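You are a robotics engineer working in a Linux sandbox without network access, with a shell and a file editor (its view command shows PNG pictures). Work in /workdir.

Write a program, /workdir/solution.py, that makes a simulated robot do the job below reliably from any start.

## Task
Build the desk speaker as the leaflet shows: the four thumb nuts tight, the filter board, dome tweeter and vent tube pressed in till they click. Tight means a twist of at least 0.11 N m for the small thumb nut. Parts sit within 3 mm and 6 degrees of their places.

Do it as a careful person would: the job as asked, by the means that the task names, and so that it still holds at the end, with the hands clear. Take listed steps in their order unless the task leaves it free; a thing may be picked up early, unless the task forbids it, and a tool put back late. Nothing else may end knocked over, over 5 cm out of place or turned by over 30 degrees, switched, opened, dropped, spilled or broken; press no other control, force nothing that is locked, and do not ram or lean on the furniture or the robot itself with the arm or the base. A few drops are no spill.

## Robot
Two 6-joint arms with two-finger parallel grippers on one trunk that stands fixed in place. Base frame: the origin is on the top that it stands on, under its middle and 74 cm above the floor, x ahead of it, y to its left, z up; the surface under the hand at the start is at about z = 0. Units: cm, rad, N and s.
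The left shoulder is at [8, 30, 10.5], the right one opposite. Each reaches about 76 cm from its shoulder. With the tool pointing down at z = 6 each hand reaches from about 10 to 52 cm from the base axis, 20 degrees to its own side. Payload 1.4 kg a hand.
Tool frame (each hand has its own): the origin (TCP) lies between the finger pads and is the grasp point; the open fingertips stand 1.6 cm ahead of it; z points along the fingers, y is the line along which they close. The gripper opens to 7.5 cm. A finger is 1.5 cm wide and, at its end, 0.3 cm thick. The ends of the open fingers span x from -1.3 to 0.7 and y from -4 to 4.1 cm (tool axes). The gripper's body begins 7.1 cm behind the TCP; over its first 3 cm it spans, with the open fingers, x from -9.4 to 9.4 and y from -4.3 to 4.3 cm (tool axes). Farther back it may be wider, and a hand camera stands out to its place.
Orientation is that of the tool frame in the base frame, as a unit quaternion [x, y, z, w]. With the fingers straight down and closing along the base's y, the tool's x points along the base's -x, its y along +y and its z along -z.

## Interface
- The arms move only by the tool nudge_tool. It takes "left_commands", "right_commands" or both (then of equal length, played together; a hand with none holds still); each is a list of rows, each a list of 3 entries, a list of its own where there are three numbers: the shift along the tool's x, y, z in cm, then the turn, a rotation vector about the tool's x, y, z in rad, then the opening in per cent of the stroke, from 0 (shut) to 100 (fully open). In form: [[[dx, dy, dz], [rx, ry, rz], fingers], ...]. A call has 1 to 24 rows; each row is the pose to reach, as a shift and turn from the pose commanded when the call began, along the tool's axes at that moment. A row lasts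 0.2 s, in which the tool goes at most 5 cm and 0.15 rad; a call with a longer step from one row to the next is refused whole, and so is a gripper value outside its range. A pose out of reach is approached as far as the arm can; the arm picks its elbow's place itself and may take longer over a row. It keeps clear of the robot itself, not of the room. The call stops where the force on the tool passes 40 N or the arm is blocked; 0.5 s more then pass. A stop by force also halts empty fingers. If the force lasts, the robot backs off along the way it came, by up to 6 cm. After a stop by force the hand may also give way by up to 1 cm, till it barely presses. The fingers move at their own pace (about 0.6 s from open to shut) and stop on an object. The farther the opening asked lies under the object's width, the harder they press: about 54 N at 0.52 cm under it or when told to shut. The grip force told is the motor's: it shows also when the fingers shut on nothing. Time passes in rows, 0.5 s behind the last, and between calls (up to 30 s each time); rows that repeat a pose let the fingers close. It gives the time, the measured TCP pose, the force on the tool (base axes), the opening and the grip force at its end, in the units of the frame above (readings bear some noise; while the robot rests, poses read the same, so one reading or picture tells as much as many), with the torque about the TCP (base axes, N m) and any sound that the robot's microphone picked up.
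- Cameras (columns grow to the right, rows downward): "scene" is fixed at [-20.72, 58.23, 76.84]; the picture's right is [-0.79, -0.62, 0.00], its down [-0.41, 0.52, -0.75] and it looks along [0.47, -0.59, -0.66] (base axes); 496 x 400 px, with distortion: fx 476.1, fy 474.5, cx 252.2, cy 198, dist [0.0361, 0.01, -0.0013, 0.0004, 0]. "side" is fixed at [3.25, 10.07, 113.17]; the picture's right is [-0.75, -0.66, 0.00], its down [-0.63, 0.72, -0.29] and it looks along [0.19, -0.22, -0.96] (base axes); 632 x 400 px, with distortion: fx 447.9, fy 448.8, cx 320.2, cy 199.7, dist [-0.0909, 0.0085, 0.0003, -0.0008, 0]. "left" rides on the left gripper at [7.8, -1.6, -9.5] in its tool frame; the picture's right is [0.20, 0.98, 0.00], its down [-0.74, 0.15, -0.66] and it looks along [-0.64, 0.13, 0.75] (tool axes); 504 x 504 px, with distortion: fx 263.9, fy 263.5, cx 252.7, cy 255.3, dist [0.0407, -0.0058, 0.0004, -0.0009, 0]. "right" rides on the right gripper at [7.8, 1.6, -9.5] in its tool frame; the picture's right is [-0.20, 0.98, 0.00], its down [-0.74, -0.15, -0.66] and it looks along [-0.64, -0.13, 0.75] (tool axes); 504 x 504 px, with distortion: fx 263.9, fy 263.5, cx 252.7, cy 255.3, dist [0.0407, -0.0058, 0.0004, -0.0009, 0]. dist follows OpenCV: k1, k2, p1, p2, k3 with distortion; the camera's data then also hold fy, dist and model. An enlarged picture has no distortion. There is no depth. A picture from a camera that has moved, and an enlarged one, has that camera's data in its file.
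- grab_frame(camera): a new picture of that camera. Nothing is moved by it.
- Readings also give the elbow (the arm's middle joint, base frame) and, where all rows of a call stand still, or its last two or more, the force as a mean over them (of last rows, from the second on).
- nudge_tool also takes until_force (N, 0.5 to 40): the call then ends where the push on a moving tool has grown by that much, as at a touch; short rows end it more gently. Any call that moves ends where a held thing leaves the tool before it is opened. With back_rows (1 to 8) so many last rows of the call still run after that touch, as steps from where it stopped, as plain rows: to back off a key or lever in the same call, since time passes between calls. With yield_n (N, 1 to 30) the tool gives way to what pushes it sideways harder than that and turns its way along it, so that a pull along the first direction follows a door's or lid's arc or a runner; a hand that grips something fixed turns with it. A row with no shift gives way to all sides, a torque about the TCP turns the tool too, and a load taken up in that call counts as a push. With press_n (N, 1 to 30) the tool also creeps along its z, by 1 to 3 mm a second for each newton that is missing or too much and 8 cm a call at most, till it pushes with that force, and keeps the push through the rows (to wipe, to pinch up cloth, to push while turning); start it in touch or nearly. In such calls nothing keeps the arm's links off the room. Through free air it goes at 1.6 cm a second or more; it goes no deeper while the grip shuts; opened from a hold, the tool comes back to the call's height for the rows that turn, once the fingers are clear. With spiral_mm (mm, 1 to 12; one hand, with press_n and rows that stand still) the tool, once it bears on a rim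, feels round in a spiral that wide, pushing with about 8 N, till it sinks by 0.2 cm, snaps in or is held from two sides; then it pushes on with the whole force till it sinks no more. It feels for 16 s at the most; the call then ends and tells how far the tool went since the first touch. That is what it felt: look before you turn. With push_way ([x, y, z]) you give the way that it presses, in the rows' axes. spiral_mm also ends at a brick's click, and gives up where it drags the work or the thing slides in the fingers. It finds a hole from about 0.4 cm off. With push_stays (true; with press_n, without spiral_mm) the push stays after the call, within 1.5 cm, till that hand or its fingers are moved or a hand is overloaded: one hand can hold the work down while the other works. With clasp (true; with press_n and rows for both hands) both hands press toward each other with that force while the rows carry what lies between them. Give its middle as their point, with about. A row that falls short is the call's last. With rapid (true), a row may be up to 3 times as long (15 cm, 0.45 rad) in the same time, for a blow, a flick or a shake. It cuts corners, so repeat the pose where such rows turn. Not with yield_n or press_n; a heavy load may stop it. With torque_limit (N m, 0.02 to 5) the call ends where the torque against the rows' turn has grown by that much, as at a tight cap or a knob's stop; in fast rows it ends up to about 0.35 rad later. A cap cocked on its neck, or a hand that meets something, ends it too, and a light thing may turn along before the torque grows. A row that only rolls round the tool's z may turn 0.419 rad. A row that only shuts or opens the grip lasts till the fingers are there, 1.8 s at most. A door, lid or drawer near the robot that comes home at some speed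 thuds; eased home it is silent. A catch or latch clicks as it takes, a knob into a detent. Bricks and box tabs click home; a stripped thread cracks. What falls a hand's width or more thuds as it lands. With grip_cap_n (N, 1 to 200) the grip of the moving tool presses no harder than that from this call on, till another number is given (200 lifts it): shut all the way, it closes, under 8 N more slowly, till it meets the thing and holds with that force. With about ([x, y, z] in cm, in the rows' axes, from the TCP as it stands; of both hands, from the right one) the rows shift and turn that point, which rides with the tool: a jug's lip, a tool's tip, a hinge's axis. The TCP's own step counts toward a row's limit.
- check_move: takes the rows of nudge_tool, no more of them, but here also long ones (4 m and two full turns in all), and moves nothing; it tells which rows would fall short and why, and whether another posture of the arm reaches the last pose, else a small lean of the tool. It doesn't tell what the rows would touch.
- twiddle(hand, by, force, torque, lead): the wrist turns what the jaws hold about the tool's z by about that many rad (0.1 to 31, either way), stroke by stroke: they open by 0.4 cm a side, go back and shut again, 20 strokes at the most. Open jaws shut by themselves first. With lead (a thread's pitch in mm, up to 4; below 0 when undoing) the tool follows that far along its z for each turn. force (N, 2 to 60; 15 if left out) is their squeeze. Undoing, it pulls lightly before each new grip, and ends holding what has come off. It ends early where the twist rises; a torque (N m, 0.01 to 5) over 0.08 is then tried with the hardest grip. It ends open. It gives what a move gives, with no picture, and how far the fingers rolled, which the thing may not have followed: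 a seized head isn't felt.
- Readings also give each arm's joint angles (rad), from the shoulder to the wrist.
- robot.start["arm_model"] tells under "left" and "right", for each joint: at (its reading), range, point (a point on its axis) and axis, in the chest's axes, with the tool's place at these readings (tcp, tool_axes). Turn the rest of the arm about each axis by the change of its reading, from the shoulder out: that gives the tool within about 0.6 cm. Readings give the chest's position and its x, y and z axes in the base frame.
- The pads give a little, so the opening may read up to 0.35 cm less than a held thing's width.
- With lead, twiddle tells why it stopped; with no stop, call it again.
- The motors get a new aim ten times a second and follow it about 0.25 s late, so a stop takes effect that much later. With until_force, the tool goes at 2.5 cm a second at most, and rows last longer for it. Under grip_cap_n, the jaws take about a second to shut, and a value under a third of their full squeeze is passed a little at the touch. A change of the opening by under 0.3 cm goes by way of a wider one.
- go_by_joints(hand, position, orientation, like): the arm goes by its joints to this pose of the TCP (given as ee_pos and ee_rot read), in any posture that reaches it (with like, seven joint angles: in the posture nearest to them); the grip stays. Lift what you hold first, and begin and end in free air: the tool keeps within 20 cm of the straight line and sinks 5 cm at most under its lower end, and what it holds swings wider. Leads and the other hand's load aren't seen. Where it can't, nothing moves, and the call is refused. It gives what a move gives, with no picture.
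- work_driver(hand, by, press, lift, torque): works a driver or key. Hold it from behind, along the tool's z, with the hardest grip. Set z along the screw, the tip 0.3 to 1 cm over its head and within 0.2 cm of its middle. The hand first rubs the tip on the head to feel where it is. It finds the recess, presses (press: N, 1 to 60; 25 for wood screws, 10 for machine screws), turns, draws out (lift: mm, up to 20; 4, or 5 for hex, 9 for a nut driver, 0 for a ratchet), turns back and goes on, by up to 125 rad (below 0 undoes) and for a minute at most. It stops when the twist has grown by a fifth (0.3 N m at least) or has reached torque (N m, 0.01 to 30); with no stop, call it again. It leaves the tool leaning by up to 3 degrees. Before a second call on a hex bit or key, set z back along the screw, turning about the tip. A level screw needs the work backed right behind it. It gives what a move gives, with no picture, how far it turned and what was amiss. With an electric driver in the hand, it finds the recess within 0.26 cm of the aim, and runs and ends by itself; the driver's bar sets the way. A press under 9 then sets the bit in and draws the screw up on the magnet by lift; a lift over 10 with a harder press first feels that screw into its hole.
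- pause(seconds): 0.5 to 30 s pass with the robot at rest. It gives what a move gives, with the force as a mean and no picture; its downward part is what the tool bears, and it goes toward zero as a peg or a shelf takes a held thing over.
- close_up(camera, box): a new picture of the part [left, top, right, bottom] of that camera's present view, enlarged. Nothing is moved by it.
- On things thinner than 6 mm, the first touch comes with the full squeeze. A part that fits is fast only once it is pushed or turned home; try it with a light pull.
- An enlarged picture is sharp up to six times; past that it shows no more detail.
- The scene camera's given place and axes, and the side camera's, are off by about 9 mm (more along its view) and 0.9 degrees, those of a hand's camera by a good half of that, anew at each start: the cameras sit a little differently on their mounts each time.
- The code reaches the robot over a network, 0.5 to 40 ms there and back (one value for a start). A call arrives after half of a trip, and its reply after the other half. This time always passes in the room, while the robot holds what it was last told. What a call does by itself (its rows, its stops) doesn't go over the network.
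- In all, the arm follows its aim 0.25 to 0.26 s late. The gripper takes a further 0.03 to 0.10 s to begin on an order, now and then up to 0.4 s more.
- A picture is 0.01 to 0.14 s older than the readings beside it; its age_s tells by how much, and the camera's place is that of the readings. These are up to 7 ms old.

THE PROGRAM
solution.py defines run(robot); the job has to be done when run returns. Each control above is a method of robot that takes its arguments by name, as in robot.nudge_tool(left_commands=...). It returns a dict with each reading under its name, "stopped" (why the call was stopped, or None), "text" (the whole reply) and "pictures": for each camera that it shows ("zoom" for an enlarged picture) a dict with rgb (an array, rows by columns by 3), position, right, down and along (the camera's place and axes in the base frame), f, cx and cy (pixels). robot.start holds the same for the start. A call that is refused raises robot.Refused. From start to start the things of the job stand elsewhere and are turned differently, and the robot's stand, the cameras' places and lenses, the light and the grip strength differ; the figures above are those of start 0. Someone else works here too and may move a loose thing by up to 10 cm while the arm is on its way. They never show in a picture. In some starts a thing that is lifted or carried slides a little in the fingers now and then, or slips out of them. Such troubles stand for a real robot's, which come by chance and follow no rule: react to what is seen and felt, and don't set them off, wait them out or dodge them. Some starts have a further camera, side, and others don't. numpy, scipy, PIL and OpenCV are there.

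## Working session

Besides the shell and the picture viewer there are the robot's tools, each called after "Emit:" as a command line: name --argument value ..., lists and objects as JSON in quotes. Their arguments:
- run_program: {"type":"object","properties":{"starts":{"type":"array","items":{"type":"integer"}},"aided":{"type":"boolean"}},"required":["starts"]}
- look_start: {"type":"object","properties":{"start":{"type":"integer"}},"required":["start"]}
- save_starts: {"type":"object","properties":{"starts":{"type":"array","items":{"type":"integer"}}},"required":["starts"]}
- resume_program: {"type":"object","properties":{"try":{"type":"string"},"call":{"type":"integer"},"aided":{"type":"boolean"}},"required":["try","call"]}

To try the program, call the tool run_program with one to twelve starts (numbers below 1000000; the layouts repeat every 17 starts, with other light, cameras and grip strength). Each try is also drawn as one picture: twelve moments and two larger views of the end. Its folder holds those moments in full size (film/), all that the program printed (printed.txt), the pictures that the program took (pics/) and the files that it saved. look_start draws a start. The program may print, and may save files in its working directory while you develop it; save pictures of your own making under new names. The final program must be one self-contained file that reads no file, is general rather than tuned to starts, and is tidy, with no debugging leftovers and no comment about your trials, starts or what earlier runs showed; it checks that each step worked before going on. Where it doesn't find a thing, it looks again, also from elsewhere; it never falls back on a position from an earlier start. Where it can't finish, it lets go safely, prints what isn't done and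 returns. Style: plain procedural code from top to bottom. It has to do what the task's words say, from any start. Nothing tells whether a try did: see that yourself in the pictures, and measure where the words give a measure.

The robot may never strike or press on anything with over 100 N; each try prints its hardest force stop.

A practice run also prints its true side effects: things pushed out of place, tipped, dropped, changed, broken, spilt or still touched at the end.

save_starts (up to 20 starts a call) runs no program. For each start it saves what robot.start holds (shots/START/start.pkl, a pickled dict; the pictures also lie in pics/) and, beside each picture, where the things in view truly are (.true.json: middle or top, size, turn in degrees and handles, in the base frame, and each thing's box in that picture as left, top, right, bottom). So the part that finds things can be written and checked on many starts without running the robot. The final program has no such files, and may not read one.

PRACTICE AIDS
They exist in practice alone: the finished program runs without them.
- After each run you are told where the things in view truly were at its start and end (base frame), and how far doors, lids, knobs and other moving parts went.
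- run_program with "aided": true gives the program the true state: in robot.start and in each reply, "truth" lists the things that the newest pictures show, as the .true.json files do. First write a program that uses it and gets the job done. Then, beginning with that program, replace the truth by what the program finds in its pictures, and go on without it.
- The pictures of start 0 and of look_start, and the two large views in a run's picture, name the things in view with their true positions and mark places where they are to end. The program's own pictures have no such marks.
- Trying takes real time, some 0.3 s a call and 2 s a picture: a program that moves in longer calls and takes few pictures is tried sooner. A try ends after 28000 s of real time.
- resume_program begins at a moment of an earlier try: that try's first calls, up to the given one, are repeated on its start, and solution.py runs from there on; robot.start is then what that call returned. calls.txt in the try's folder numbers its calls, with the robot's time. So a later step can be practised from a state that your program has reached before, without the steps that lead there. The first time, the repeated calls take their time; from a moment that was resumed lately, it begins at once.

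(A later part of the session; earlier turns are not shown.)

```bash
cd /workdir; for s in 3 4 6 11 0 14; do echo "=== $s"; grep -E "PLAN|ENTER|PUSH|PLACED|TWID|lost|dropped|no route|cpu .* pics|heard" runs/010_start$s/log.txt | sed -E 's/np.float64//g; s/([0-9]\.[0-9]{2})[0-9]+/\1/g; s/cabinet \[[0-9. ,-]+\] [0-9.-]+$//' | cut -c1-175; done
```

```text
=== 3
[25] PLAN brace ('right', ((0, 0, 4.0, 1.57, 0.9, 2.4), (0.0), 0), True, (0.65))
[40] ENTER plain brace [-0.09  0.02 -0.11] [ 0.11  0.27 -0.01]
[41] ENTER wiggle brace 0.45 0 [-0.1   0.01 -0.13] [0.31 0.98 0.09]
[46] ENTER plain brace [-0.    0.07 -0.66] [ 0.09  0.04 -0.05]
[47] PUSH brace 8 [-0.1  -0.02  0.06] [ 0.05  0.4  -0.02]
[50] PLACED brace True [0.02 0.01 0.2 ] TRUE in cabinet [ 1.84 -0.02  4.2 ] foot [1.2, 7.1] yaw -180 tilt 0 
[50] PLAN dowel ('right', ((0, 0, 1.9, 0, 0.78, 2.4), (0.0), 2), True, (0.37))
[65] ENTER plain dowel [ 0.02  0.05 -0.56] [ 0.04 -0.09  0.12]
[66] PUSH dowel 6 [-0.12 -0.02  0.67] [ 0.03 -0.09  0.12]
[67] PUSH dowel 9.0 [-0.21 -0.05  0.69] [-0.04  0.09  0.11]
[68] PUSH dowel 12 [-0.36 -0.12  0.68] [-0.17  0.42  0.09]
[71] PLACED dowel False [-0.  0.  0.] TRUE in cabinet [-8.97 -5.89  8.7 ] foot [7.2, 10.2] yaw -102 tilt 0 
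[71] PLAN dowel ('right', ((0, 0, 1.9, 0, 0.78, 2.4), (0.13), 4), True, (0.63))
[86] ENTER plain dowel [ 0.03 -0.04 -0.57] [-0.06 -0.12  0.01]
[87] PUSH dowel 6 [ 0.03 -0.05  0.94] [-0.12 -0.07  0.01]
[88] PUSH dowel 9.0 [-0.01 -0.1   0.94] [ 0.05 -0.22  0.07]
[89] PUSH dowel 12 [-0.1  -0.22  0.96] [-0.06 -0.06 -0.01]
[92] PLACED dowel False [-0. -0. -0.] TRUE in cabinet [-8.41  6.39  8.7 ] foot [7.2, 10.2] yaw 18 tilt 0 
[92] PLAN dowel ('right', ((0, 0, 1.9, 0, 0.78, 2.4), (0.13), 2), True, (0.56))
[107] ENTER plain dowel [-0.02 -0.01 -0.65] [ 0.01 -0.01 -0.1 ]
[108] PUSH dowel 6 [-0.04  0.    0.05] [ 0.11 -0.09 -0.1 ]
[111] PLACED dowel True [-0.01  0.    0.07] TRUE in cabinet [10.23 -5.8   6.9 ] foot [5.4, 8.4] yaw 55 tilt 0 
[111] PLAN dowel ('right', ((0, 0, 1.9, 0, 0.78, 2.4), (0.0), 5), True, (0.63))
[127] ENTER plain dowel [-0.39 -1.24  0.32] [ 34.15 -10.     0.56]
[128] ENTER wiggle dowel 0.45 0 [-0.75 -2.37 -0.67] [30.55 -9.01  0.58]
[129] PUSH dowel 6 [-0.75 -2.4   0.76] [29.98 -8.76  0.54]
[130] PUSH dowel 9.0 [-0.85 -2.39  0.62] [29.68 -8.78  0.63]
[132] PUSH dowel 12 [-0.81 -2.53  0.4 ] [29.31 -8.38  0.39]
[136] PLACED dowel False [ 0. -0.  0.] TRUE in cabinet [4.62 0.37 2.  ] foot [1.0, 2.9] yaw -74 tilt 74 
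[136] PLAN baffle ('left', ((1.93, 1.63, 0.1, 1.81, 5.37, 6.9), (0.13), 0), True, (1.22))
[136] cpu 22.02 pics 41 wall 302.29
=== 4
[20] travel right [ 1.2  -0.03  1.48  1.29  1.57  0.  ] no route
[20] travel right [ 0.9  -0.03  1.48  1.29  1.57  0.  ] no route
[20] travel right [ 1.02  0.06  1.48  1.31  1.6  -0.79] no route
[20] travel right [1.08 0.06 1.48 1.31 1.54 0.79] no route
[20] travel right [0.9  0.13 1.25 1.26 1.57 0.  ] no route
[20] travel right [1.2  0.13 1.25 1.26 1.57 0.  ] no route
[20] travel right [1.09 0.35 1.21 1.33 1.54 1.19] no route
[20] travel right [1.2  0.47 0.95 1.18 1.57 0.  ] no route
[20] travel right [0.78 0.06 1.48 1.31 1.54 0.79] no route
[20] travel right [ 1.01  0.35  1.21  1.33  1.6  -1.19] no route
[20] travel right [ 0.6  -0.03  1.48  1.29  1.57  0.  ] no route
[20] travel right [ 0.72  0.06  1.48  1.31  1.6  -0.79] no route
[20] travel right [ 1.2  -0.03  1.48  1.29  1.57  0.  ] no route
[20] travel right [ 0.9  -0.03  1.48  1.29  1.57  0.  ] no route
[20] travel right [ 1.02  0.06  1.48  1.31  1.6  -0.79] no route
[20] travel right [1.08 0.06 1.48 1.31 1.54 0.79] no route
[20] travel right [0.9  0.13 1.25 1.26 1.57 0.  ] no route
[20] travel right [1.2  0.13 1.25 1.26 1.57 0.  ] no route
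[20] travel right [1.09 0.35 1.21 1.33 1.54 1.19] no route
[20] travel right [1.2  0.47 0.95 1.18 1.57 0.  ] no route
[20] travel right [0.78 0.06 1.48 1.31 1.54 0.79] no route
[20] travel right [ 1.01  0.35  1.21  1.33  1.6  -1.19] no route
[20] travel right [ 0.6  -0.03  1.48  1.29  1.57  0.  ] no route
[20] travel right [ 0.72  0.06  1.48  1.31  1.6  -0.79] no route
[20] travel right [ 1.2  -0.03  1.48  1.29  1.57  0.  ] no route
[20] travel right [ 0.9  -0.03  1.48  1.29  1.57  0.  ] no route
[20] travel right [ 1.02  0.06  1.48  1.31  1.6  -0.79] no route
[20] travel right [1.08 0.06 1.48 1.31 1.54 0.79] no route
[20] travel right [0.9  0.13 1.25 1.26 1.57 0.  ] no route
[20] travel right [1.2  0.13 1.25 1.26 1.57 0.  ] no route
[20] travel right [1.09 0.35 1.21 1.33 1.54 1.19] no route
[20] travel right [1.2  0.47 0.95 1.18 1.57 0.  ] no route
[20] travel right [0.78 0.06 1.48 1.31 1.54 0.79] no route
[20] travel right [ 1.01  0.35  1.21  1.33  1.6  -1.19] no route
[20] travel right [ 0.6  -0.03  1.48  1.29  1.57  0.  ] no route
[20] travel right [ 0.72  0.06  1.48  1.31  1.6  -0.79] no route
[20] travel right [0.2  0.06 1.28 1.2  1.57 0.  ] no route
[20] travel right [0.5  0.06 1.28 1.2  1.57 0.  ] no route
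[29] travel right [ 1.32  0.06  1.48  1.31  1.6  -0.79] no route
[29] travel right [ 1.31  0.35  1.21  1.33  1.6  -1.19] no route
[29] travel right [ 1.2  -0.03  1.48  1.29  1.57  0.  ] no route
[29] travel right [1.2  0.13 1.25 1.26 1.57 0.  ] no route
[29] travel right [1.2  0.47 0.95 1.18 1.57 0.  ] no route
[29] travel right [ 1.02  0.06  1.48  1.31  1.6  -0.79] no route
[29] travel right [ 0.9  -0.03  1.48  1.29  1.57  0.  ] no route
[29] travel right [ 1.01  0.35  1.21  1.33  1.6  -1.19] no route
[29] travel right [0.9  0.13 1.25 1.26 1.57 0.  ] no route
[29] travel right [1.08 0.06 1.48 1.31 1.54 0.79] no route
[29] travel right [ 0.72  0.06  1.48  1.31  1.6  -0.79] no route
[29] travel right [ 0.6  -0.03  1.48  1.29  1.57  0.  ] no route
[29] PLAN dowel ('left', ((0, 0, 1.9, 0, 0.78, 2.4), (0.41), 22), True, (1.21))
[29] travel right [0.2  0.06 1.28 1.2  1.57 0.  ] no route
[29] travel right [0.5  0.06 1.28 1.2  1.57 0.  ] no route
[47] ENTER plain dowel [ 0.07 -0.02 -0.67] [-0.07 -0.14  0.02]
[48] PUSH dowel 6 [ 0.11 -0.04  0.02] [-0.31 -0.56  0.03]
[51] PLACED dowel True [-0.   -0.01  0.03] TRUE in cabinet [-10.3   -5.86   6.9 ] foot [5.4, 8.4] yaw 143 tilt 0 
[51] PLAN dowel ('left', ((0, 0, 1.9, 0, 0.78, 2.4), (0.41), 21), True, (0.96))
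[69] ENTER plain dowel [-0.05 -0.12 -0.04] [-0.27 -0.2  -0.12]
[70] ENTER wiggle dowel 0.45 0 [-0.04 -0.01 -0.73] [-0.04  0.16 -0.04]
[71] PUSH dowel 6 [-0.01  0.02  0.48] [-0.3   0.02  0.04]
[72] PUSH dowel 9.0 [-0.06 -0.01  0.47] [-0.34  0.02 -0.04]
[73] PUSH dowel 12 [-0.12 -0.05  0.59] [-0.55 -0.23 -0.19]
[76] PLACED dowel False [-0.01  0.01  0.12] TRUE in cabinet [-10.31   5.74   6.9 ] foot [5.4, 8.4] yaw 161 tilt 0 
[76] PLAN dowel ('left', ((0, 0, 1.9, 0, 0.78, 2.4), (0.55), 21), True, (1.20))
[92] ENTER plain dowel [-0.03 -0.01 -0.38] [-0.25  0.06  0.07]
[93] PUSH dowel 6 [-0.04 -0.    0.06] [-0.15  0.24  0.01]
[96] PLACED dowel True [-0.05 -0.04  0.11] TRUE in cabinet [10.31 -5.84  6.9 ] foot [5.4, 8.4] yaw 238 tilt 0 
[97] travel right [ 1.32  0.06  1.48  1.31  1.6  -0.79] no route
[97] travel right [ 1.31  0.35  1.21  1.33  1.6  -1.19] no route
[97] travel right [ 1.2  -0.03  1.48  1.29  1.57  0.  ] no route
[97] travel right [1.2  0.13 1.25 1.26 1.57 0.  ] no route
[97] travel right [1.2  0.47 0.95 1.18 1.57 0.  ] no route
[97] travel right [ 1.02  0.06  1.48  1.31  1.6  -0.79] no route
[97] travel right [ 0.9  -0.03  1.48  1.29  1.57  0.  ] no route
[97] travel right [ 1.01  0.35  1.21  1.33  1.6  -1.19] no route
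[97] travel right [0.9  0.13 1.25 1.26 1.57 0.  ] no route
[97] travel right [1.08 0.06 1.48 1.31 1.54 0.79] no route
[97] travel right [ 0.72  0.06  1.48  1.31  1.6  -0.79] no route
[97] travel right [ 0.6  -0.03  1.48  1.29  1.57  0.  ] no route
[97] cpu 53.59 pics 28 wall 266.64
=== 6
[31] PLAN dowel ('right', ((0, 0, 1.9, 0, 0.78, 2.4), (0.0), 4), True, (0.59))
[47] ENTER plain dowel [ 0.02  0.01 -0.52] [ 0.17 -0.16 -0.  ]
[48] PUSH dowel 6 [0.   0.03 0.07] [ 0.29 -0.32  0.12]
[51] PLACED dowel True [ 0.   -0.02 -0.01] TRUE in cabinet [-10.33  -5.8    6.9 ] foot [5.4, 8.4] yaw -232 tilt 0 
[51] PLAN dowel ('right', ((0, 0, 1.9, 0, 0.78, 2.4), (0.13), 1), True, (0.60))
[65] ENTER plain dowel [ 0.08 -0.   -0.56] [-0.18 -0.18  0.06]
[66] PUSH dowel 6 [ 0.05 -0.01  0.01] [-0.13 -0.33  0.09]
[69] PLACED dowel True [-0.01  0.01  0.09] TRUE in cabinet [-10.35   5.79   6.9 ] foot [5.4, 8.4] yaw -73 tilt 0 
[69] PLAN dowel ('right', ((0, 0, 1.9, 0, 0.78, 2.4), (0.41), 0), True, (1.10))
[87] ENTER plain dowel [ 0.01  0.01 -0.78] [0.08 0.1  0.1 ]
[88] PUSH dowel 6 [0.04 0.04 0.05] [ 0.05 -0.39  0.16]
[91] PLACED dowel True [-0.01 -0.    0.13] TRUE in cabinet [10.26 -5.83  6.9 ] foot [5.4, 8.4] yaw -92 tilt 0 
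[91] PLAN dowel ('right', ((0, 0, 1.9, 0, 0.78, 2.4), (0.27), 0), True, (0.79))
[106] ENTER plain dowel [ 0.02 -0.04 -0.68] [-0.11  0.05  0.22]
[107] PUSH dowel 6 [ 0.01 -0.04  0.08] [ 0.03 -0.1   0.1 ]
[110] PLACED dowel True [-0.01  0.02  0.09] TRUE in cabinet [10.24  5.76  6.9 ] foot [5.4, 8.4] yaw 112 tilt 0 
[110] PLAN baffle ('left', ((1.93, 1.63, 0.1, 1.81, 5.37, 6.9), (0.13), 12), True, (1.23))
[129] ENTER plain baffle [ 0.   -0.06 -0.5 ] [-0.27  0.08 -0.05]
[130] PUSH baffle 10 [0.01 0.   0.  ] [-0.38 -0.04 -0.16]
[133] PLACED baffle True [-0.    0.01 -0.04] TRUE in cabinet [ 0.04 -0.09  8.5 ] foot [7.2, 9.8] yaw 0 tilt 0 
[133] PLAN driver ('left', ((0, 0, 3.9, 0, 2.24, 3.4), (0.27), 22), True, (0.88))
[150] ENTER plain driver [ 0.16 -0.12 -0.01] [-0.36 -0.36  0.01]
[151] ENTER wiggle driver 0.45 0 [ 0.22 -0.18  0.03] [-0.77 -0.94 -0.04]
[155] ENTER plain driver [ 0.08 -0.02 -0.03] [-0.31 -0.51  0.  ]
[156] ENTER wiggle driver 0.55 0.06 [0.17 0.03 0.01] [-0.66 -0.77  0.07]
[162] ENTER plain driver [ 0.13 -0.03 -0.03] [-0.24 -0.16  0.09]
[163] ENTER wiggle driver 0.4 0 [ 0.13 -0.07 -0.  ] [-0.45 -0.57 -0.09]
[167] ENTER plain driver [ 0.08 -0.05 -0.05] [-0.24 -0.07  0.05]
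[168] ENTER wiggle driver 0.7 0.08 [ 0.63 -0.09  0.07] [-0.58 -1.6  -0.29]
[172] ENTER plain driver [ 0.13 -0.07  0.  ] [-0.43 -0.36  0.02]
[173] ENTER wiggle driver 0.55 0.04 [ 0.37 -0.34  0.06] [-0.93 -1.39  0.08]
[173] cpu 27.00 pics 50 wall 445.14
=== 11
[36] travel right [ 1.33  0.05  1.46  1.29  1.62 -0.76] no route
[36] travel right [ 0.61 -0.04  1.46  1.27  1.59  0.03] no route
[36] travel right [0.61 0.13 1.23 1.24 1.59 0.03] no route
[36] travel right [ 1.33  0.34  1.19  1.31  1.62 -1.16] no route
[36] travel right [ 0.43  0.05  1.46  1.29  1.62 -0.76] no route
[36] travel right [0.31 0.46 0.92 1.15 1.59 0.03] no route
[36] travel right [ 0.43  0.34  1.19  1.31  1.62 -1.16] no route
[36] travel right [ 0.31 -0.04  1.46  1.27  1.59  0.03] no route
[36] travel right [0.2  0.05 1.46 1.29 1.55 0.82] no route
[36] travel right [0.31 0.13 1.23 1.24 1.59 0.03] no route
[36] travel right [0.61 0.46 0.92 1.15 1.59 0.03] no route
[36] travel right [0.5  0.05 1.46 1.29 1.55 0.82] no route
[36] PLAN dowel ('left', ((0, 0, 1.9, 0, 0.78, 2.4), (0.0), 17), True, (0.95))
[36] travel right [ 0.01 -0.17  1.47  1.19  1.59  0.03] no route
[36] travel right [0.01 0.06 1.26 1.18 1.59 0.03] no route
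[36] travel right [0.21 0.06 1.26 1.18 1.59 0.03] no route
[36] travel right [0.51 0.06 1.26 1.18 1.59 0.03] no route
[36] travel left [ 0.43  0.83  0.91  1.37  1.58 -1.47] no route
[36] PLAN dowel ('left', ((0, 0, 1.9, 0, 0.78, 2.4), (0.0), 17), True, (0.75))
[53] ENTER plain dowel [-0.07 -0.05 -0.48] [ 0.08  0.11 -0.03]
[54] PUSH dowel 6 [-0.03 -0.    0.14] [-0.03  0.12 -0.06]
[57] PLACED dowel True [ 0.   -0.01 -0.13] TRUE in cabinet [-10.32  -5.77   6.9 ] foot [5.4, 8.4] yaw -58 tilt 0 
[60] travel right [ 1.33  0.05  1.46  1.29  1.62 -0.76] no route
[60] travel right [ 1.33  0.35  1.19  1.31  1.62 -1.16] no route
[60] travel right [1.21 0.13 1.23 1.24 1.59 0.03] no route
[60] travel right [ 1.21 -0.04  1.46  1.27  1.59  0.03] no route
[60] travel right [ 1.36 -0.01  1.72  1.31  1.6  -1.72] no route
[60] travel right [ 0.61 -0.04  1.46  1.27  1.59  0.03] no route
[60] travel right [0.61 0.13 1.23 1.24 1.59 0.03] no route
[60] travel right [1.21 0.47 0.92 1.15 1.59 0.03] no route
[60] travel right [ 0.43  0.05  1.46  1.29  1.62 -0.76] no route
[60] travel right [0.91 0.13 1.23 1.24 1.59 0.03] no route
[60] travel right [0.31 0.47 0.92 1.15 1.59 0.03] no route
[60] travel right [0.61 0.47 0.92 1.15 1.59 0.03] no route
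[60] cpu 32.40 pics 20 wall 172.63
=== 0
[28] PLAN board ('right', ((0, 0.10, 0.9, 0, 4.79, 6.0), (0.27), 0), True, (0.97))
[43] ENTER plain board [ 0.13 -0.09 -0.  ] [-0.36 -0.44  0.11]
[44] ENTER wiggle board 0.45 0 [ 0.38 -0.2  -0.  ] [-0.53 -1.    0.07]
[49] ENTER plain board [ 0.11 -0.04  0.03] [-0.22 -0.44  0.08]
[50] ENTER wiggle board 0.55 0.06 [ 0.24 -0.    0.06] [-0.78 -0.92 -0.05]
[54] ENTER plain board [ 0.04 -0.07 -0.  ] [-0.07 -0.03 -0.04]
[55] ENTER wiggle board 0.4 0 [ 0.08 -0.09  0.03] [-0.55 -0.66 -0.31]
[60] ENTER plain board [ 0.13 -0.07 -0.03] [-0.13 -0.18  0.12]
[61] ENTER wiggle board 0.7 0.08 [ 0.38  0.15 -0.04] [ 0.32 -1.62  0.13]
[67] ENTER plain board [-0.01 -0.02 -0.08] [-0.02  0.01 -0.08]
[68] nudge_tool right t=149.1 rows 24  at [17.78 -6.92  3.67] F [2.9, 5.0, 2.8] gap 4.68 54.0  heard: snap
[68] ENTER wiggle board 0.55 0.04 [-0.12  0.09 -0.46] [0.13 0.28 0.08]
[69] PUSH board 14 [-0.11  0.18 -0.09] [0.21 0.27 0.22]
[70] PUSH board 21.0 [-0.09  0.14 -0.08] [0.09 0.08 0.17]
[71] PUSH board 28 [-0.05  0.2  -0.06] [-0.   -0.4   0.29]
[74] PLACED board False [-0. -0.  0.] TRUE in cabinet [ 6.23 -0.05  2.5 ] foot [1.2, 3.8] yaw 0 tilt 0 
[74] PLAN ring ('right', ((0, 0, 0.7, 0, 5.4, 6.6), (0.27), 23), True, (0.99))
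[90] ENTER plain ring [ 0.06  0.01 -0.65] [-0.04 -0.03  0.15]
[91] PUSH ring 8 [-0.04 -0.04  0.  ] [-0.05  0.06  0.3 ]
[94] PLACED ring True [ 0.01 -0.01 -0.  ] TRUE in cabinet [-4.63 -0.02  2.3 ] foot [1.2, 3.4] yaw -12 tilt 0 
[94] PLAN brace ('right', ((0, 0, 4.0, 1.57, 0.9, 2.4), (0.0), 0), True, (0.54))
[111] ENTER plain brace [-0.11 -0.12 -0.13] [0.05 0.26 0.13]
[112] ENTER wiggle brace 0.45 0 [-0.17 -0.18 -0.14] [-0.03  0.72  0.26]
[118] ENTER plain brace [-0.12  0.   -0.12] [-0.17  0.28 -0.16]
[119] ENTER wiggle brace 0.55 0.06 [-0.14 -0.   -0.18] [0.08 1.64 0.05]
[123] ENTER plain brace [-0.1   0.04 -0.05] [0.55 0.62 0.01]
[124] ENTER wiggle brace 0.4 0 [-0.14 -0.09 -0.12] [0.17 0.91 0.05]
[129] ENTER plain brace [-0.05  0.03 -0.01] [0.31 0.2  0.22]
[130] ENTER wiggle brace 0.7 0.08 [-0.1  -0.09 -0.1 ] [-0.17  0.33  0.11]
[136] ENTER plain brace [-0.1   0.09  0.06] [ 0.96  1.1  -0.05]
[137] ENTER wiggle brace 0.55 0.04 [-0.18  0.15  0.01] [ 1.19  1.52 -0.17]
[137] cpu 24.28 pics 34 wall 424.49
=== 14
[19] travel right [ 0.9  -0.03  1.48  1.29  1.57  0.  ] no route
[19] travel right [ 1.2  -0.03  1.48  1.29  1.57  0.  ] no route
[19] travel right [1.08 0.06 1.48 1.31 1.54 0.79] no route
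[19] travel right [1.09 0.35 1.21 1.33 1.54 1.19] no route
[19] travel right [ 1.02  0.06  1.48  1.31  1.6  -0.79] no route
[19] travel right [0.9  0.13 1.25 1.26 1.57 0.  ] no route
[19] travel right [ 0.6  -0.03  1.48  1.29  1.57  0.  ] no route
[19] travel right [ 0.72  0.06  1.48  1.31  1.6  -0.79] no route
[19] travel right [1.2  0.13 1.25 1.26 1.57 0.  ] no route
[19] travel right [ 1.01  0.35  1.21  1.33  1.6  -1.19] no route
[19] travel right [ 1.32  0.06  1.48  1.31  1.6  -0.79] no route
[19] travel right [ 0.71  0.35  1.21  1.33  1.6  -1.19] no route
[19] travel right [ 0.9  -0.03  1.48  1.29  1.57  0.  ] no route
[19] travel right [ 1.2  -0.03  1.48  1.29  1.57  0.  ] no route
[19] travel right [1.08 0.06 1.48 1.31 1.54 0.79] no route
[19] travel right [1.09 0.35 1.21 1.33 1.54 1.19] no route
[19] travel right [ 1.02  0.06  1.48  1.31  1.6  -0.79] no route
[19] travel right [0.9  0.13 1.25 1.26 1.57 0.  ] no route
[19] travel right [ 0.6  -0.03  1.48  1.29  1.57  0.  ] no route
[19] travel right [ 0.72  0.06  1.48  1.31  1.6  -0.79] no route
[19] travel right [1.2  0.13 1.25 1.26 1.57 0.  ] no route
[19] travel right [ 1.01  0.35  1.21  1.33  1.6  -1.19] no route
[19] travel right [ 1.32  0.06  1.48  1.31  1.6  -0.79] no route
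[19] travel right [ 0.71  0.35  1.21  1.33  1.6  -1.19] no route
[19] travel right [ 0.9  -0.03  1.48  1.29  1.57  0.  ] no route
[19] travel right [ 1.2  -0.03  1.48  1.29  1.57  0.  ] no route
[19] travel right [1.08 0.06 1.48 1.31 1.54 0.79] no route
[19] travel right [1.09 0.35 1.21 1.33 1.54 1.19] no route
[19] travel right [ 1.02  0.06  1.48  1.31  1.6  -0.79] no route
[19] travel right [0.9  0.13 1.25 1.26 1.57 0.  ] no route
[19] travel right [ 0.6  -0.03  1.48  1.29  1.57  0.  ] no route
[19] travel right [ 0.72  0.06  1.48  1.31  1.6  -0.79] no route
[19] travel right [1.2  0.13 1.25 1.26 1.57 0.  ] no route
[19] travel right [ 1.01  0.35  1.21  1.33  1.6  -1.19] no route
[19] travel right [ 1.32  0.06  1.48  1.31  1.6  -0.79] no route
[19] travel right [ 0.71  0.35  1.21  1.33  1.6  -1.19] no route
[19] travel right [-0.   -0.16  1.49  1.22  1.57  0.  ] no route
[19] travel right [-0.    0.06  1.28  1.2   1.57  0.  ] no route
[19] travel right [0.2  0.06 1.28 1.2  1.57 0.  ] no route
[19] travel right [0.5  0.06 1.28 1.2  1.57 0.  ] no route
[24] travel right [ 1.32  0.06  1.48  1.31  1.6  -0.79] no route
[24] travel right [ 1.31  0.35  1.21  1.33  1.6  -1.19] no route
[24] travel right [ 1.2  -0.03  1.48  1.29  1.57  0.  ] no route
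[24] travel right [ 1.35 -0.01  1.74  1.33  1.58 -1.75] no route
[24] travel right [ 1.2  -0.22  1.96  1.4   1.57  0.  ] no route
[24] travel right [1.2  0.13 1.25 1.26 1.57 0.  ] no route
[24] travel right [ 1.02  0.06  1.48  1.31  1.6  -0.79] no route
[24] travel right [ 0.9  -0.03  1.48  1.29  1.57  0.  ] no route
[24] travel right [1.2  0.47 0.95 1.18 1.57 0.  ] no route
[24] travel right [ 1.05 -0.01  1.74  1.33  1.58 -1.75] no route
[24] travel right [1.2  0.   1.72 1.37 1.57 0.  ] no route
[24] travel right [0.9  0.13 1.25 1.26 1.57 0.  ] no route
[24] PLAN board ('left', ((0, 1.1, 0.9, 1.57, 2.8, 3.9), (0.55), 12), False, (2.51))
[24] travel right [-0.   -0.16  1.49  1.22  1.57  0.  ] no route
[24] travel right [-0.    0.06  1.28  1.2   1.57  0.  ] no route
[24] travel right [0.2  0.06 1.28 1.2  1.57 0.  ] no route
[24] travel right [0.5  0.06 1.28 1.2  1.57 0.  ] no route
[41] PLAN board ('left', ((0, 0.10, 0.9, 0, 4.79, 6.0), (0.27), 0), True, (0.79))
[55] ENTER plain board [ 0.04 -0.06 -0.32] [ 0.05 -0.25 -0.05]
[56] PUSH board 14 [-0.01  0.01  0.06] [ 0.18 -0.33  0.15]
[57] PUSH board 21.0 [0.   0.02 0.06] [ 0.19 -0.46  0.01]
[58] PUSH board 28 [0.02 0.05 0.07] [ 0.13 -0.9  -0.02]
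[61] PLACED board False [ 0. -0.  0.] TRUE in cabinet [ 6.02 -0.02  8.9 ] foot [7.6, 10.2] yaw 0 tilt 1 
[61] PLAN ring ('left', ((0, 0, 0.7, 0, 5.4, 6.6), (0.0), 23), True, (0.42))
[75] ENTER plain ring [ 0.12  0.01 -0.49] [-0.12 -0.47  0.06]
[76] PUSH ring 8 [-0.01  0.09  0.06] [ 0.01 -0.15 -0.  ]
[79] PLACED ring True [-0.    0.04  0.03] TRUE in cabinet [-4.71  0.11  2.3 ] foot [1.2, 3.4] yaw -133 tilt 0 
[79] PLAN brace ('left', ((0, 0, 4.0, 1.57, 0.9, 2.4), (0.0), 0), True, (0.76))
[95] ENTER plain brace [-0.05  0.03 -0.7 ] [ 0.16  0.11 -0.02]
[96] PUSH brace 8 [-0.05  0.    0.67] [0.25 0.48 0.04]
[97] PUSH brace 12.0 [-0.04  0.03  0.01] [0.14 0.18 0.04]
[100] PLACED brace True [-0.    0.    0.16] TRUE in cabinet [1.81 0.04 4.2 ] foot [1.2, 7.1] yaw -180 tilt 0 
[100] PLAN dowel ('left', ((0, 0, 1.9, 0, 0.78, 2.4), (0.0), 21), True, (0.38))
[115] ENTER plain dowel [-0.    0.01 -0.69] [-0.01 -0.01 -0.04]
[116] PUSH dowel 6 [-0.04  0.03  0.56] [-0.1  -0.06 -0.04]
[117] PUSH dowel 9.0 [-0.05  0.02  0.56] [-0.08 -0.06 -0.05]
[118] PUSH dowel 12 [-0.04  0.04  0.57] [-0.33 -0.3   0.05]
[121] PLACED dowel False [-0.03  0.    0.14] TRUE in cabinet [-10.34  -5.72   6.9 ] foot [5.4, 8.4] yaw -17 tilt 0 
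[121] PLAN dowel ('left', ((0, 0, 1.9, 0, 0.78, 2.4), (0.0), 22), True, (0.45))
[121] travel left [ 0.45  0.64  1.25  1.24  1.57 -0.03] no route
[121] PLAN dowel ('left', ((0, 0, 1.9, 0, 0.78, 2.4), (0.0), 22), True, (0.45))
[121] travel left [ 0.45  0.64  1.25  1.24  1.57 -0.03] no route
[121] PLAN dowel ('left', ((0, 0, 1.9, 0, 0.78, 2.4), (0.0), 22), True, (0.45))
[121] travel left [ 0.45  0.64  1.25  1.24  1.57 -0.03] no route
[121] PLAN dowel ('left', ((0, 0, 1.9, 0, 0.78, 2.4), (0.0), 22), True, (0.45))
[121] travel left [ 0.45  0.64  1.25  1.24  1.57 -0.03] no route
[121] PLAN dowel ('left', ((0, 0, 1.9, 0, 0.78, 2.4), (0.0), 22), True, (0.45))
[121] travel left [ 0.45  0.64  1.25  1.24  1.57 -0.03] no route
[121] cpu 52.21 pics 34 wall 329.15
```

```bash
cd /workdir; ls -la . src dev runs; wc -l src/* dev/*.py
```

```text
.:
total 116
drwxr-xr-x  8 agent agent  4096 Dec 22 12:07 .
drwxr-xr-x 22 root  root   4096 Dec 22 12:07 ..
drwxr-xr-x  3 agent agent  4096 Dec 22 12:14 dev
drwxr-xr-x  2 agent agent  4096 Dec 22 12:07 pics
drwxr-xr-x 26 agent agent  4096 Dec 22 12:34 runs
drwxr-xr-x 19 agent agent  4096 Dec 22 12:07 shots
-rw-r--r--  1 agent agent 78188 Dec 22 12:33 solution.py
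drwxr-xr-x  2 agent agent  4096 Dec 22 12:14 src
drwxr-xr-x  3 agent agent  4096 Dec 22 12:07 start0

dev:
total 2760
drwxr-xr-x 3 agent agent    4096 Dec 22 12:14 .
drwxr-xr-x 8 agent agent    4096 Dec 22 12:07 ..
-rw-r--r-- 1 agent agent    2943 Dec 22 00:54 all.py
-rw-r--r-- 1 agent agent     506 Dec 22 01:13 build.py
-rw-r--r-- 1 agent agent  143843 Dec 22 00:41 cal.pkl
-rw-r--r-- 1 agent agent     716 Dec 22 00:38 data.py
-rw-r--r-- 1 agent agent    5383 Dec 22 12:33 devlib.py
-rw-r--r-- 1 agent agent    1964 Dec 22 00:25 e1.py
-rw-r--r-- 1 agent agent    2021 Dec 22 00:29 e2.py
-rw-r--r-- 1 agent agent    2473 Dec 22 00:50 e3.py
-rw-r--r-- 1 agent agent    5199 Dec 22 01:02 est.py
-rw-r--r-- 1 agent agent    3405 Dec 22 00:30 explib.py
-rwxr-xr-x 1 agent agent     178 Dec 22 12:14 go.sh
-rw-r--r-- 1 agent agent    2596 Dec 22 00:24 kin.py
-rw-r--r-- 1 agent agent   74663 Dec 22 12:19 lib.py
-rw-r--r-- 1 agent agent    6170 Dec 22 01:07 mod.py
-rw-r--r-- 1 agent agent     879 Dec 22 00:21 mont.py
-rw-r--r-- 1 agent agent     561 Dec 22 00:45 truth.py
drwxr-xr-x 2 agent agent    4096 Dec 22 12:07 v
-rw-r--r-- 1 agent agent 2500305 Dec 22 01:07 views.pkl
-rw-r--r-- 1 agent agent   13128 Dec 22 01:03 vis.py

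runs:
total 104
drwxr-xr-x 26 agent agent 4096 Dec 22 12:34 .
drwxr-xr-x  8 agent agent 4096 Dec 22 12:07 ..
drwxr-xr-x  2 agent agent 4096 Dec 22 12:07 002_start0
drwxr-xr-x  2 agent agent 4096 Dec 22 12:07 003_start3
drwxr-xr-x  2 agent agent 4096 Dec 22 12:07 004_start20
drwxr-xr-x  2 agent agent 4096 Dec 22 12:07 004_start3
drwxr-xr-x  2 agent agent 4096 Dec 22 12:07 004_start37
drwxr-xr-x  2 agent agent 4096 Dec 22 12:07 005_start20
drwxr-xr-x  2 agent agent 4096 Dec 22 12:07 005_start3
drwxr-xr-x  2 agent agent 4096 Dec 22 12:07 005_start37
drwxr-xr-x  2 agent agent 4096 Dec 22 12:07 006_start0
drwxr-xr-x  2 agent agent 4096 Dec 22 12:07 006_start11
drwxr-xr-x  2 agent agent 4096 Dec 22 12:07 006_start4
drwxr-xr-x  2 agent agent 4096 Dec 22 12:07 006_start6
drwxr-xr-x  2 agent agent 4096 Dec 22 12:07 007_start0
drwxr-xr-x  2 agent agent 4096 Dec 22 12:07 007_start13
drwxr-xr-x  2 agent agent 4096 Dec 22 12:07 007_start4
drwxr-xr-x  2 agent agent 4096 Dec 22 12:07 007_start9
drwxr-xr-x  4 agent agent 4096 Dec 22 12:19 008_start3
drwxr-xr-x  4 agent agent 4096 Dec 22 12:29 009_start3
drwxr-xr-x  4 agent agent 4096 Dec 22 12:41 010_start0
drwxr-xr-x  4 agent agent 4096 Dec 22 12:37 010_start11
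drwxr-xr-x  4 agent agent 4096 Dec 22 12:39 010_start14
drwxr-xr-x  4 agent agent 4096 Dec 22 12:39 010_start3
drwxr-xr-x  4 agent agent 4096 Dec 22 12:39 010_start4
drwxr-xr-x  4 agent agent 4096 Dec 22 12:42 010_start6

src:
total 108
drwxr-xr-x 2 agent agent  4096 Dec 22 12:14 .
drwxr-xr-x 8 agent agent  4096 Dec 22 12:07 ..
-rw-r--r-- 1 agent agent  1456 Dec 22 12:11 0head.py
-rw-r--r-- 1 agent agent  2322 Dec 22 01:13 1arm.py
-rw-r--r-- 1 agent agent  8346 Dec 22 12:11 2shapes.py
-rw-r--r-- 1 agent agent  5711 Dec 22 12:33 3est.py
-rw-r--r-- 1 agent agent  9878 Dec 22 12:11 4fit.py
-rw-r--r-- 1 agent agent 13279 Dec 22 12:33 5see.py
-rw-r--r-- 1 agent agent 10046 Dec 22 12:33 6move.py
-rw-r--r-- 1 agent agent  4215 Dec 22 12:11 7survey.py
-rw-r--r-- 1 agent agent  6382 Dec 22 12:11 8plan.py
-rw-r--r-- 1 agent agent  4405 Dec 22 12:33 9hold.py
-rw-r--r-- 1 agent agent  6625 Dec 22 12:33 9job.py
    60 src/0head.py
    47 src/1arm.py
   134 src/2shapes.py
   121 src/3est.py
   182 src/4fit.py
   236 src/5see.py
   192 src/6move.py
    80 src/7survey.py
   121 src/8plan.py
   107 src/9hold.py
   143 src/9job.py
    51 dev/all.py
     9 dev/build.py
    17 dev/data.py
    64 dev/devlib.py
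    39 dev/e1.py
    43 dev/e2.py
    36 dev/e3.py
   113 dev/est.py
    63 dev/explib.py
    54 dev/kin.py
  1447 dev/lib.py
    70 dev/mod.py
    17 dev/mont.py
     8 dev/truth.py
   240 dev/vis.py
  3694 total
```

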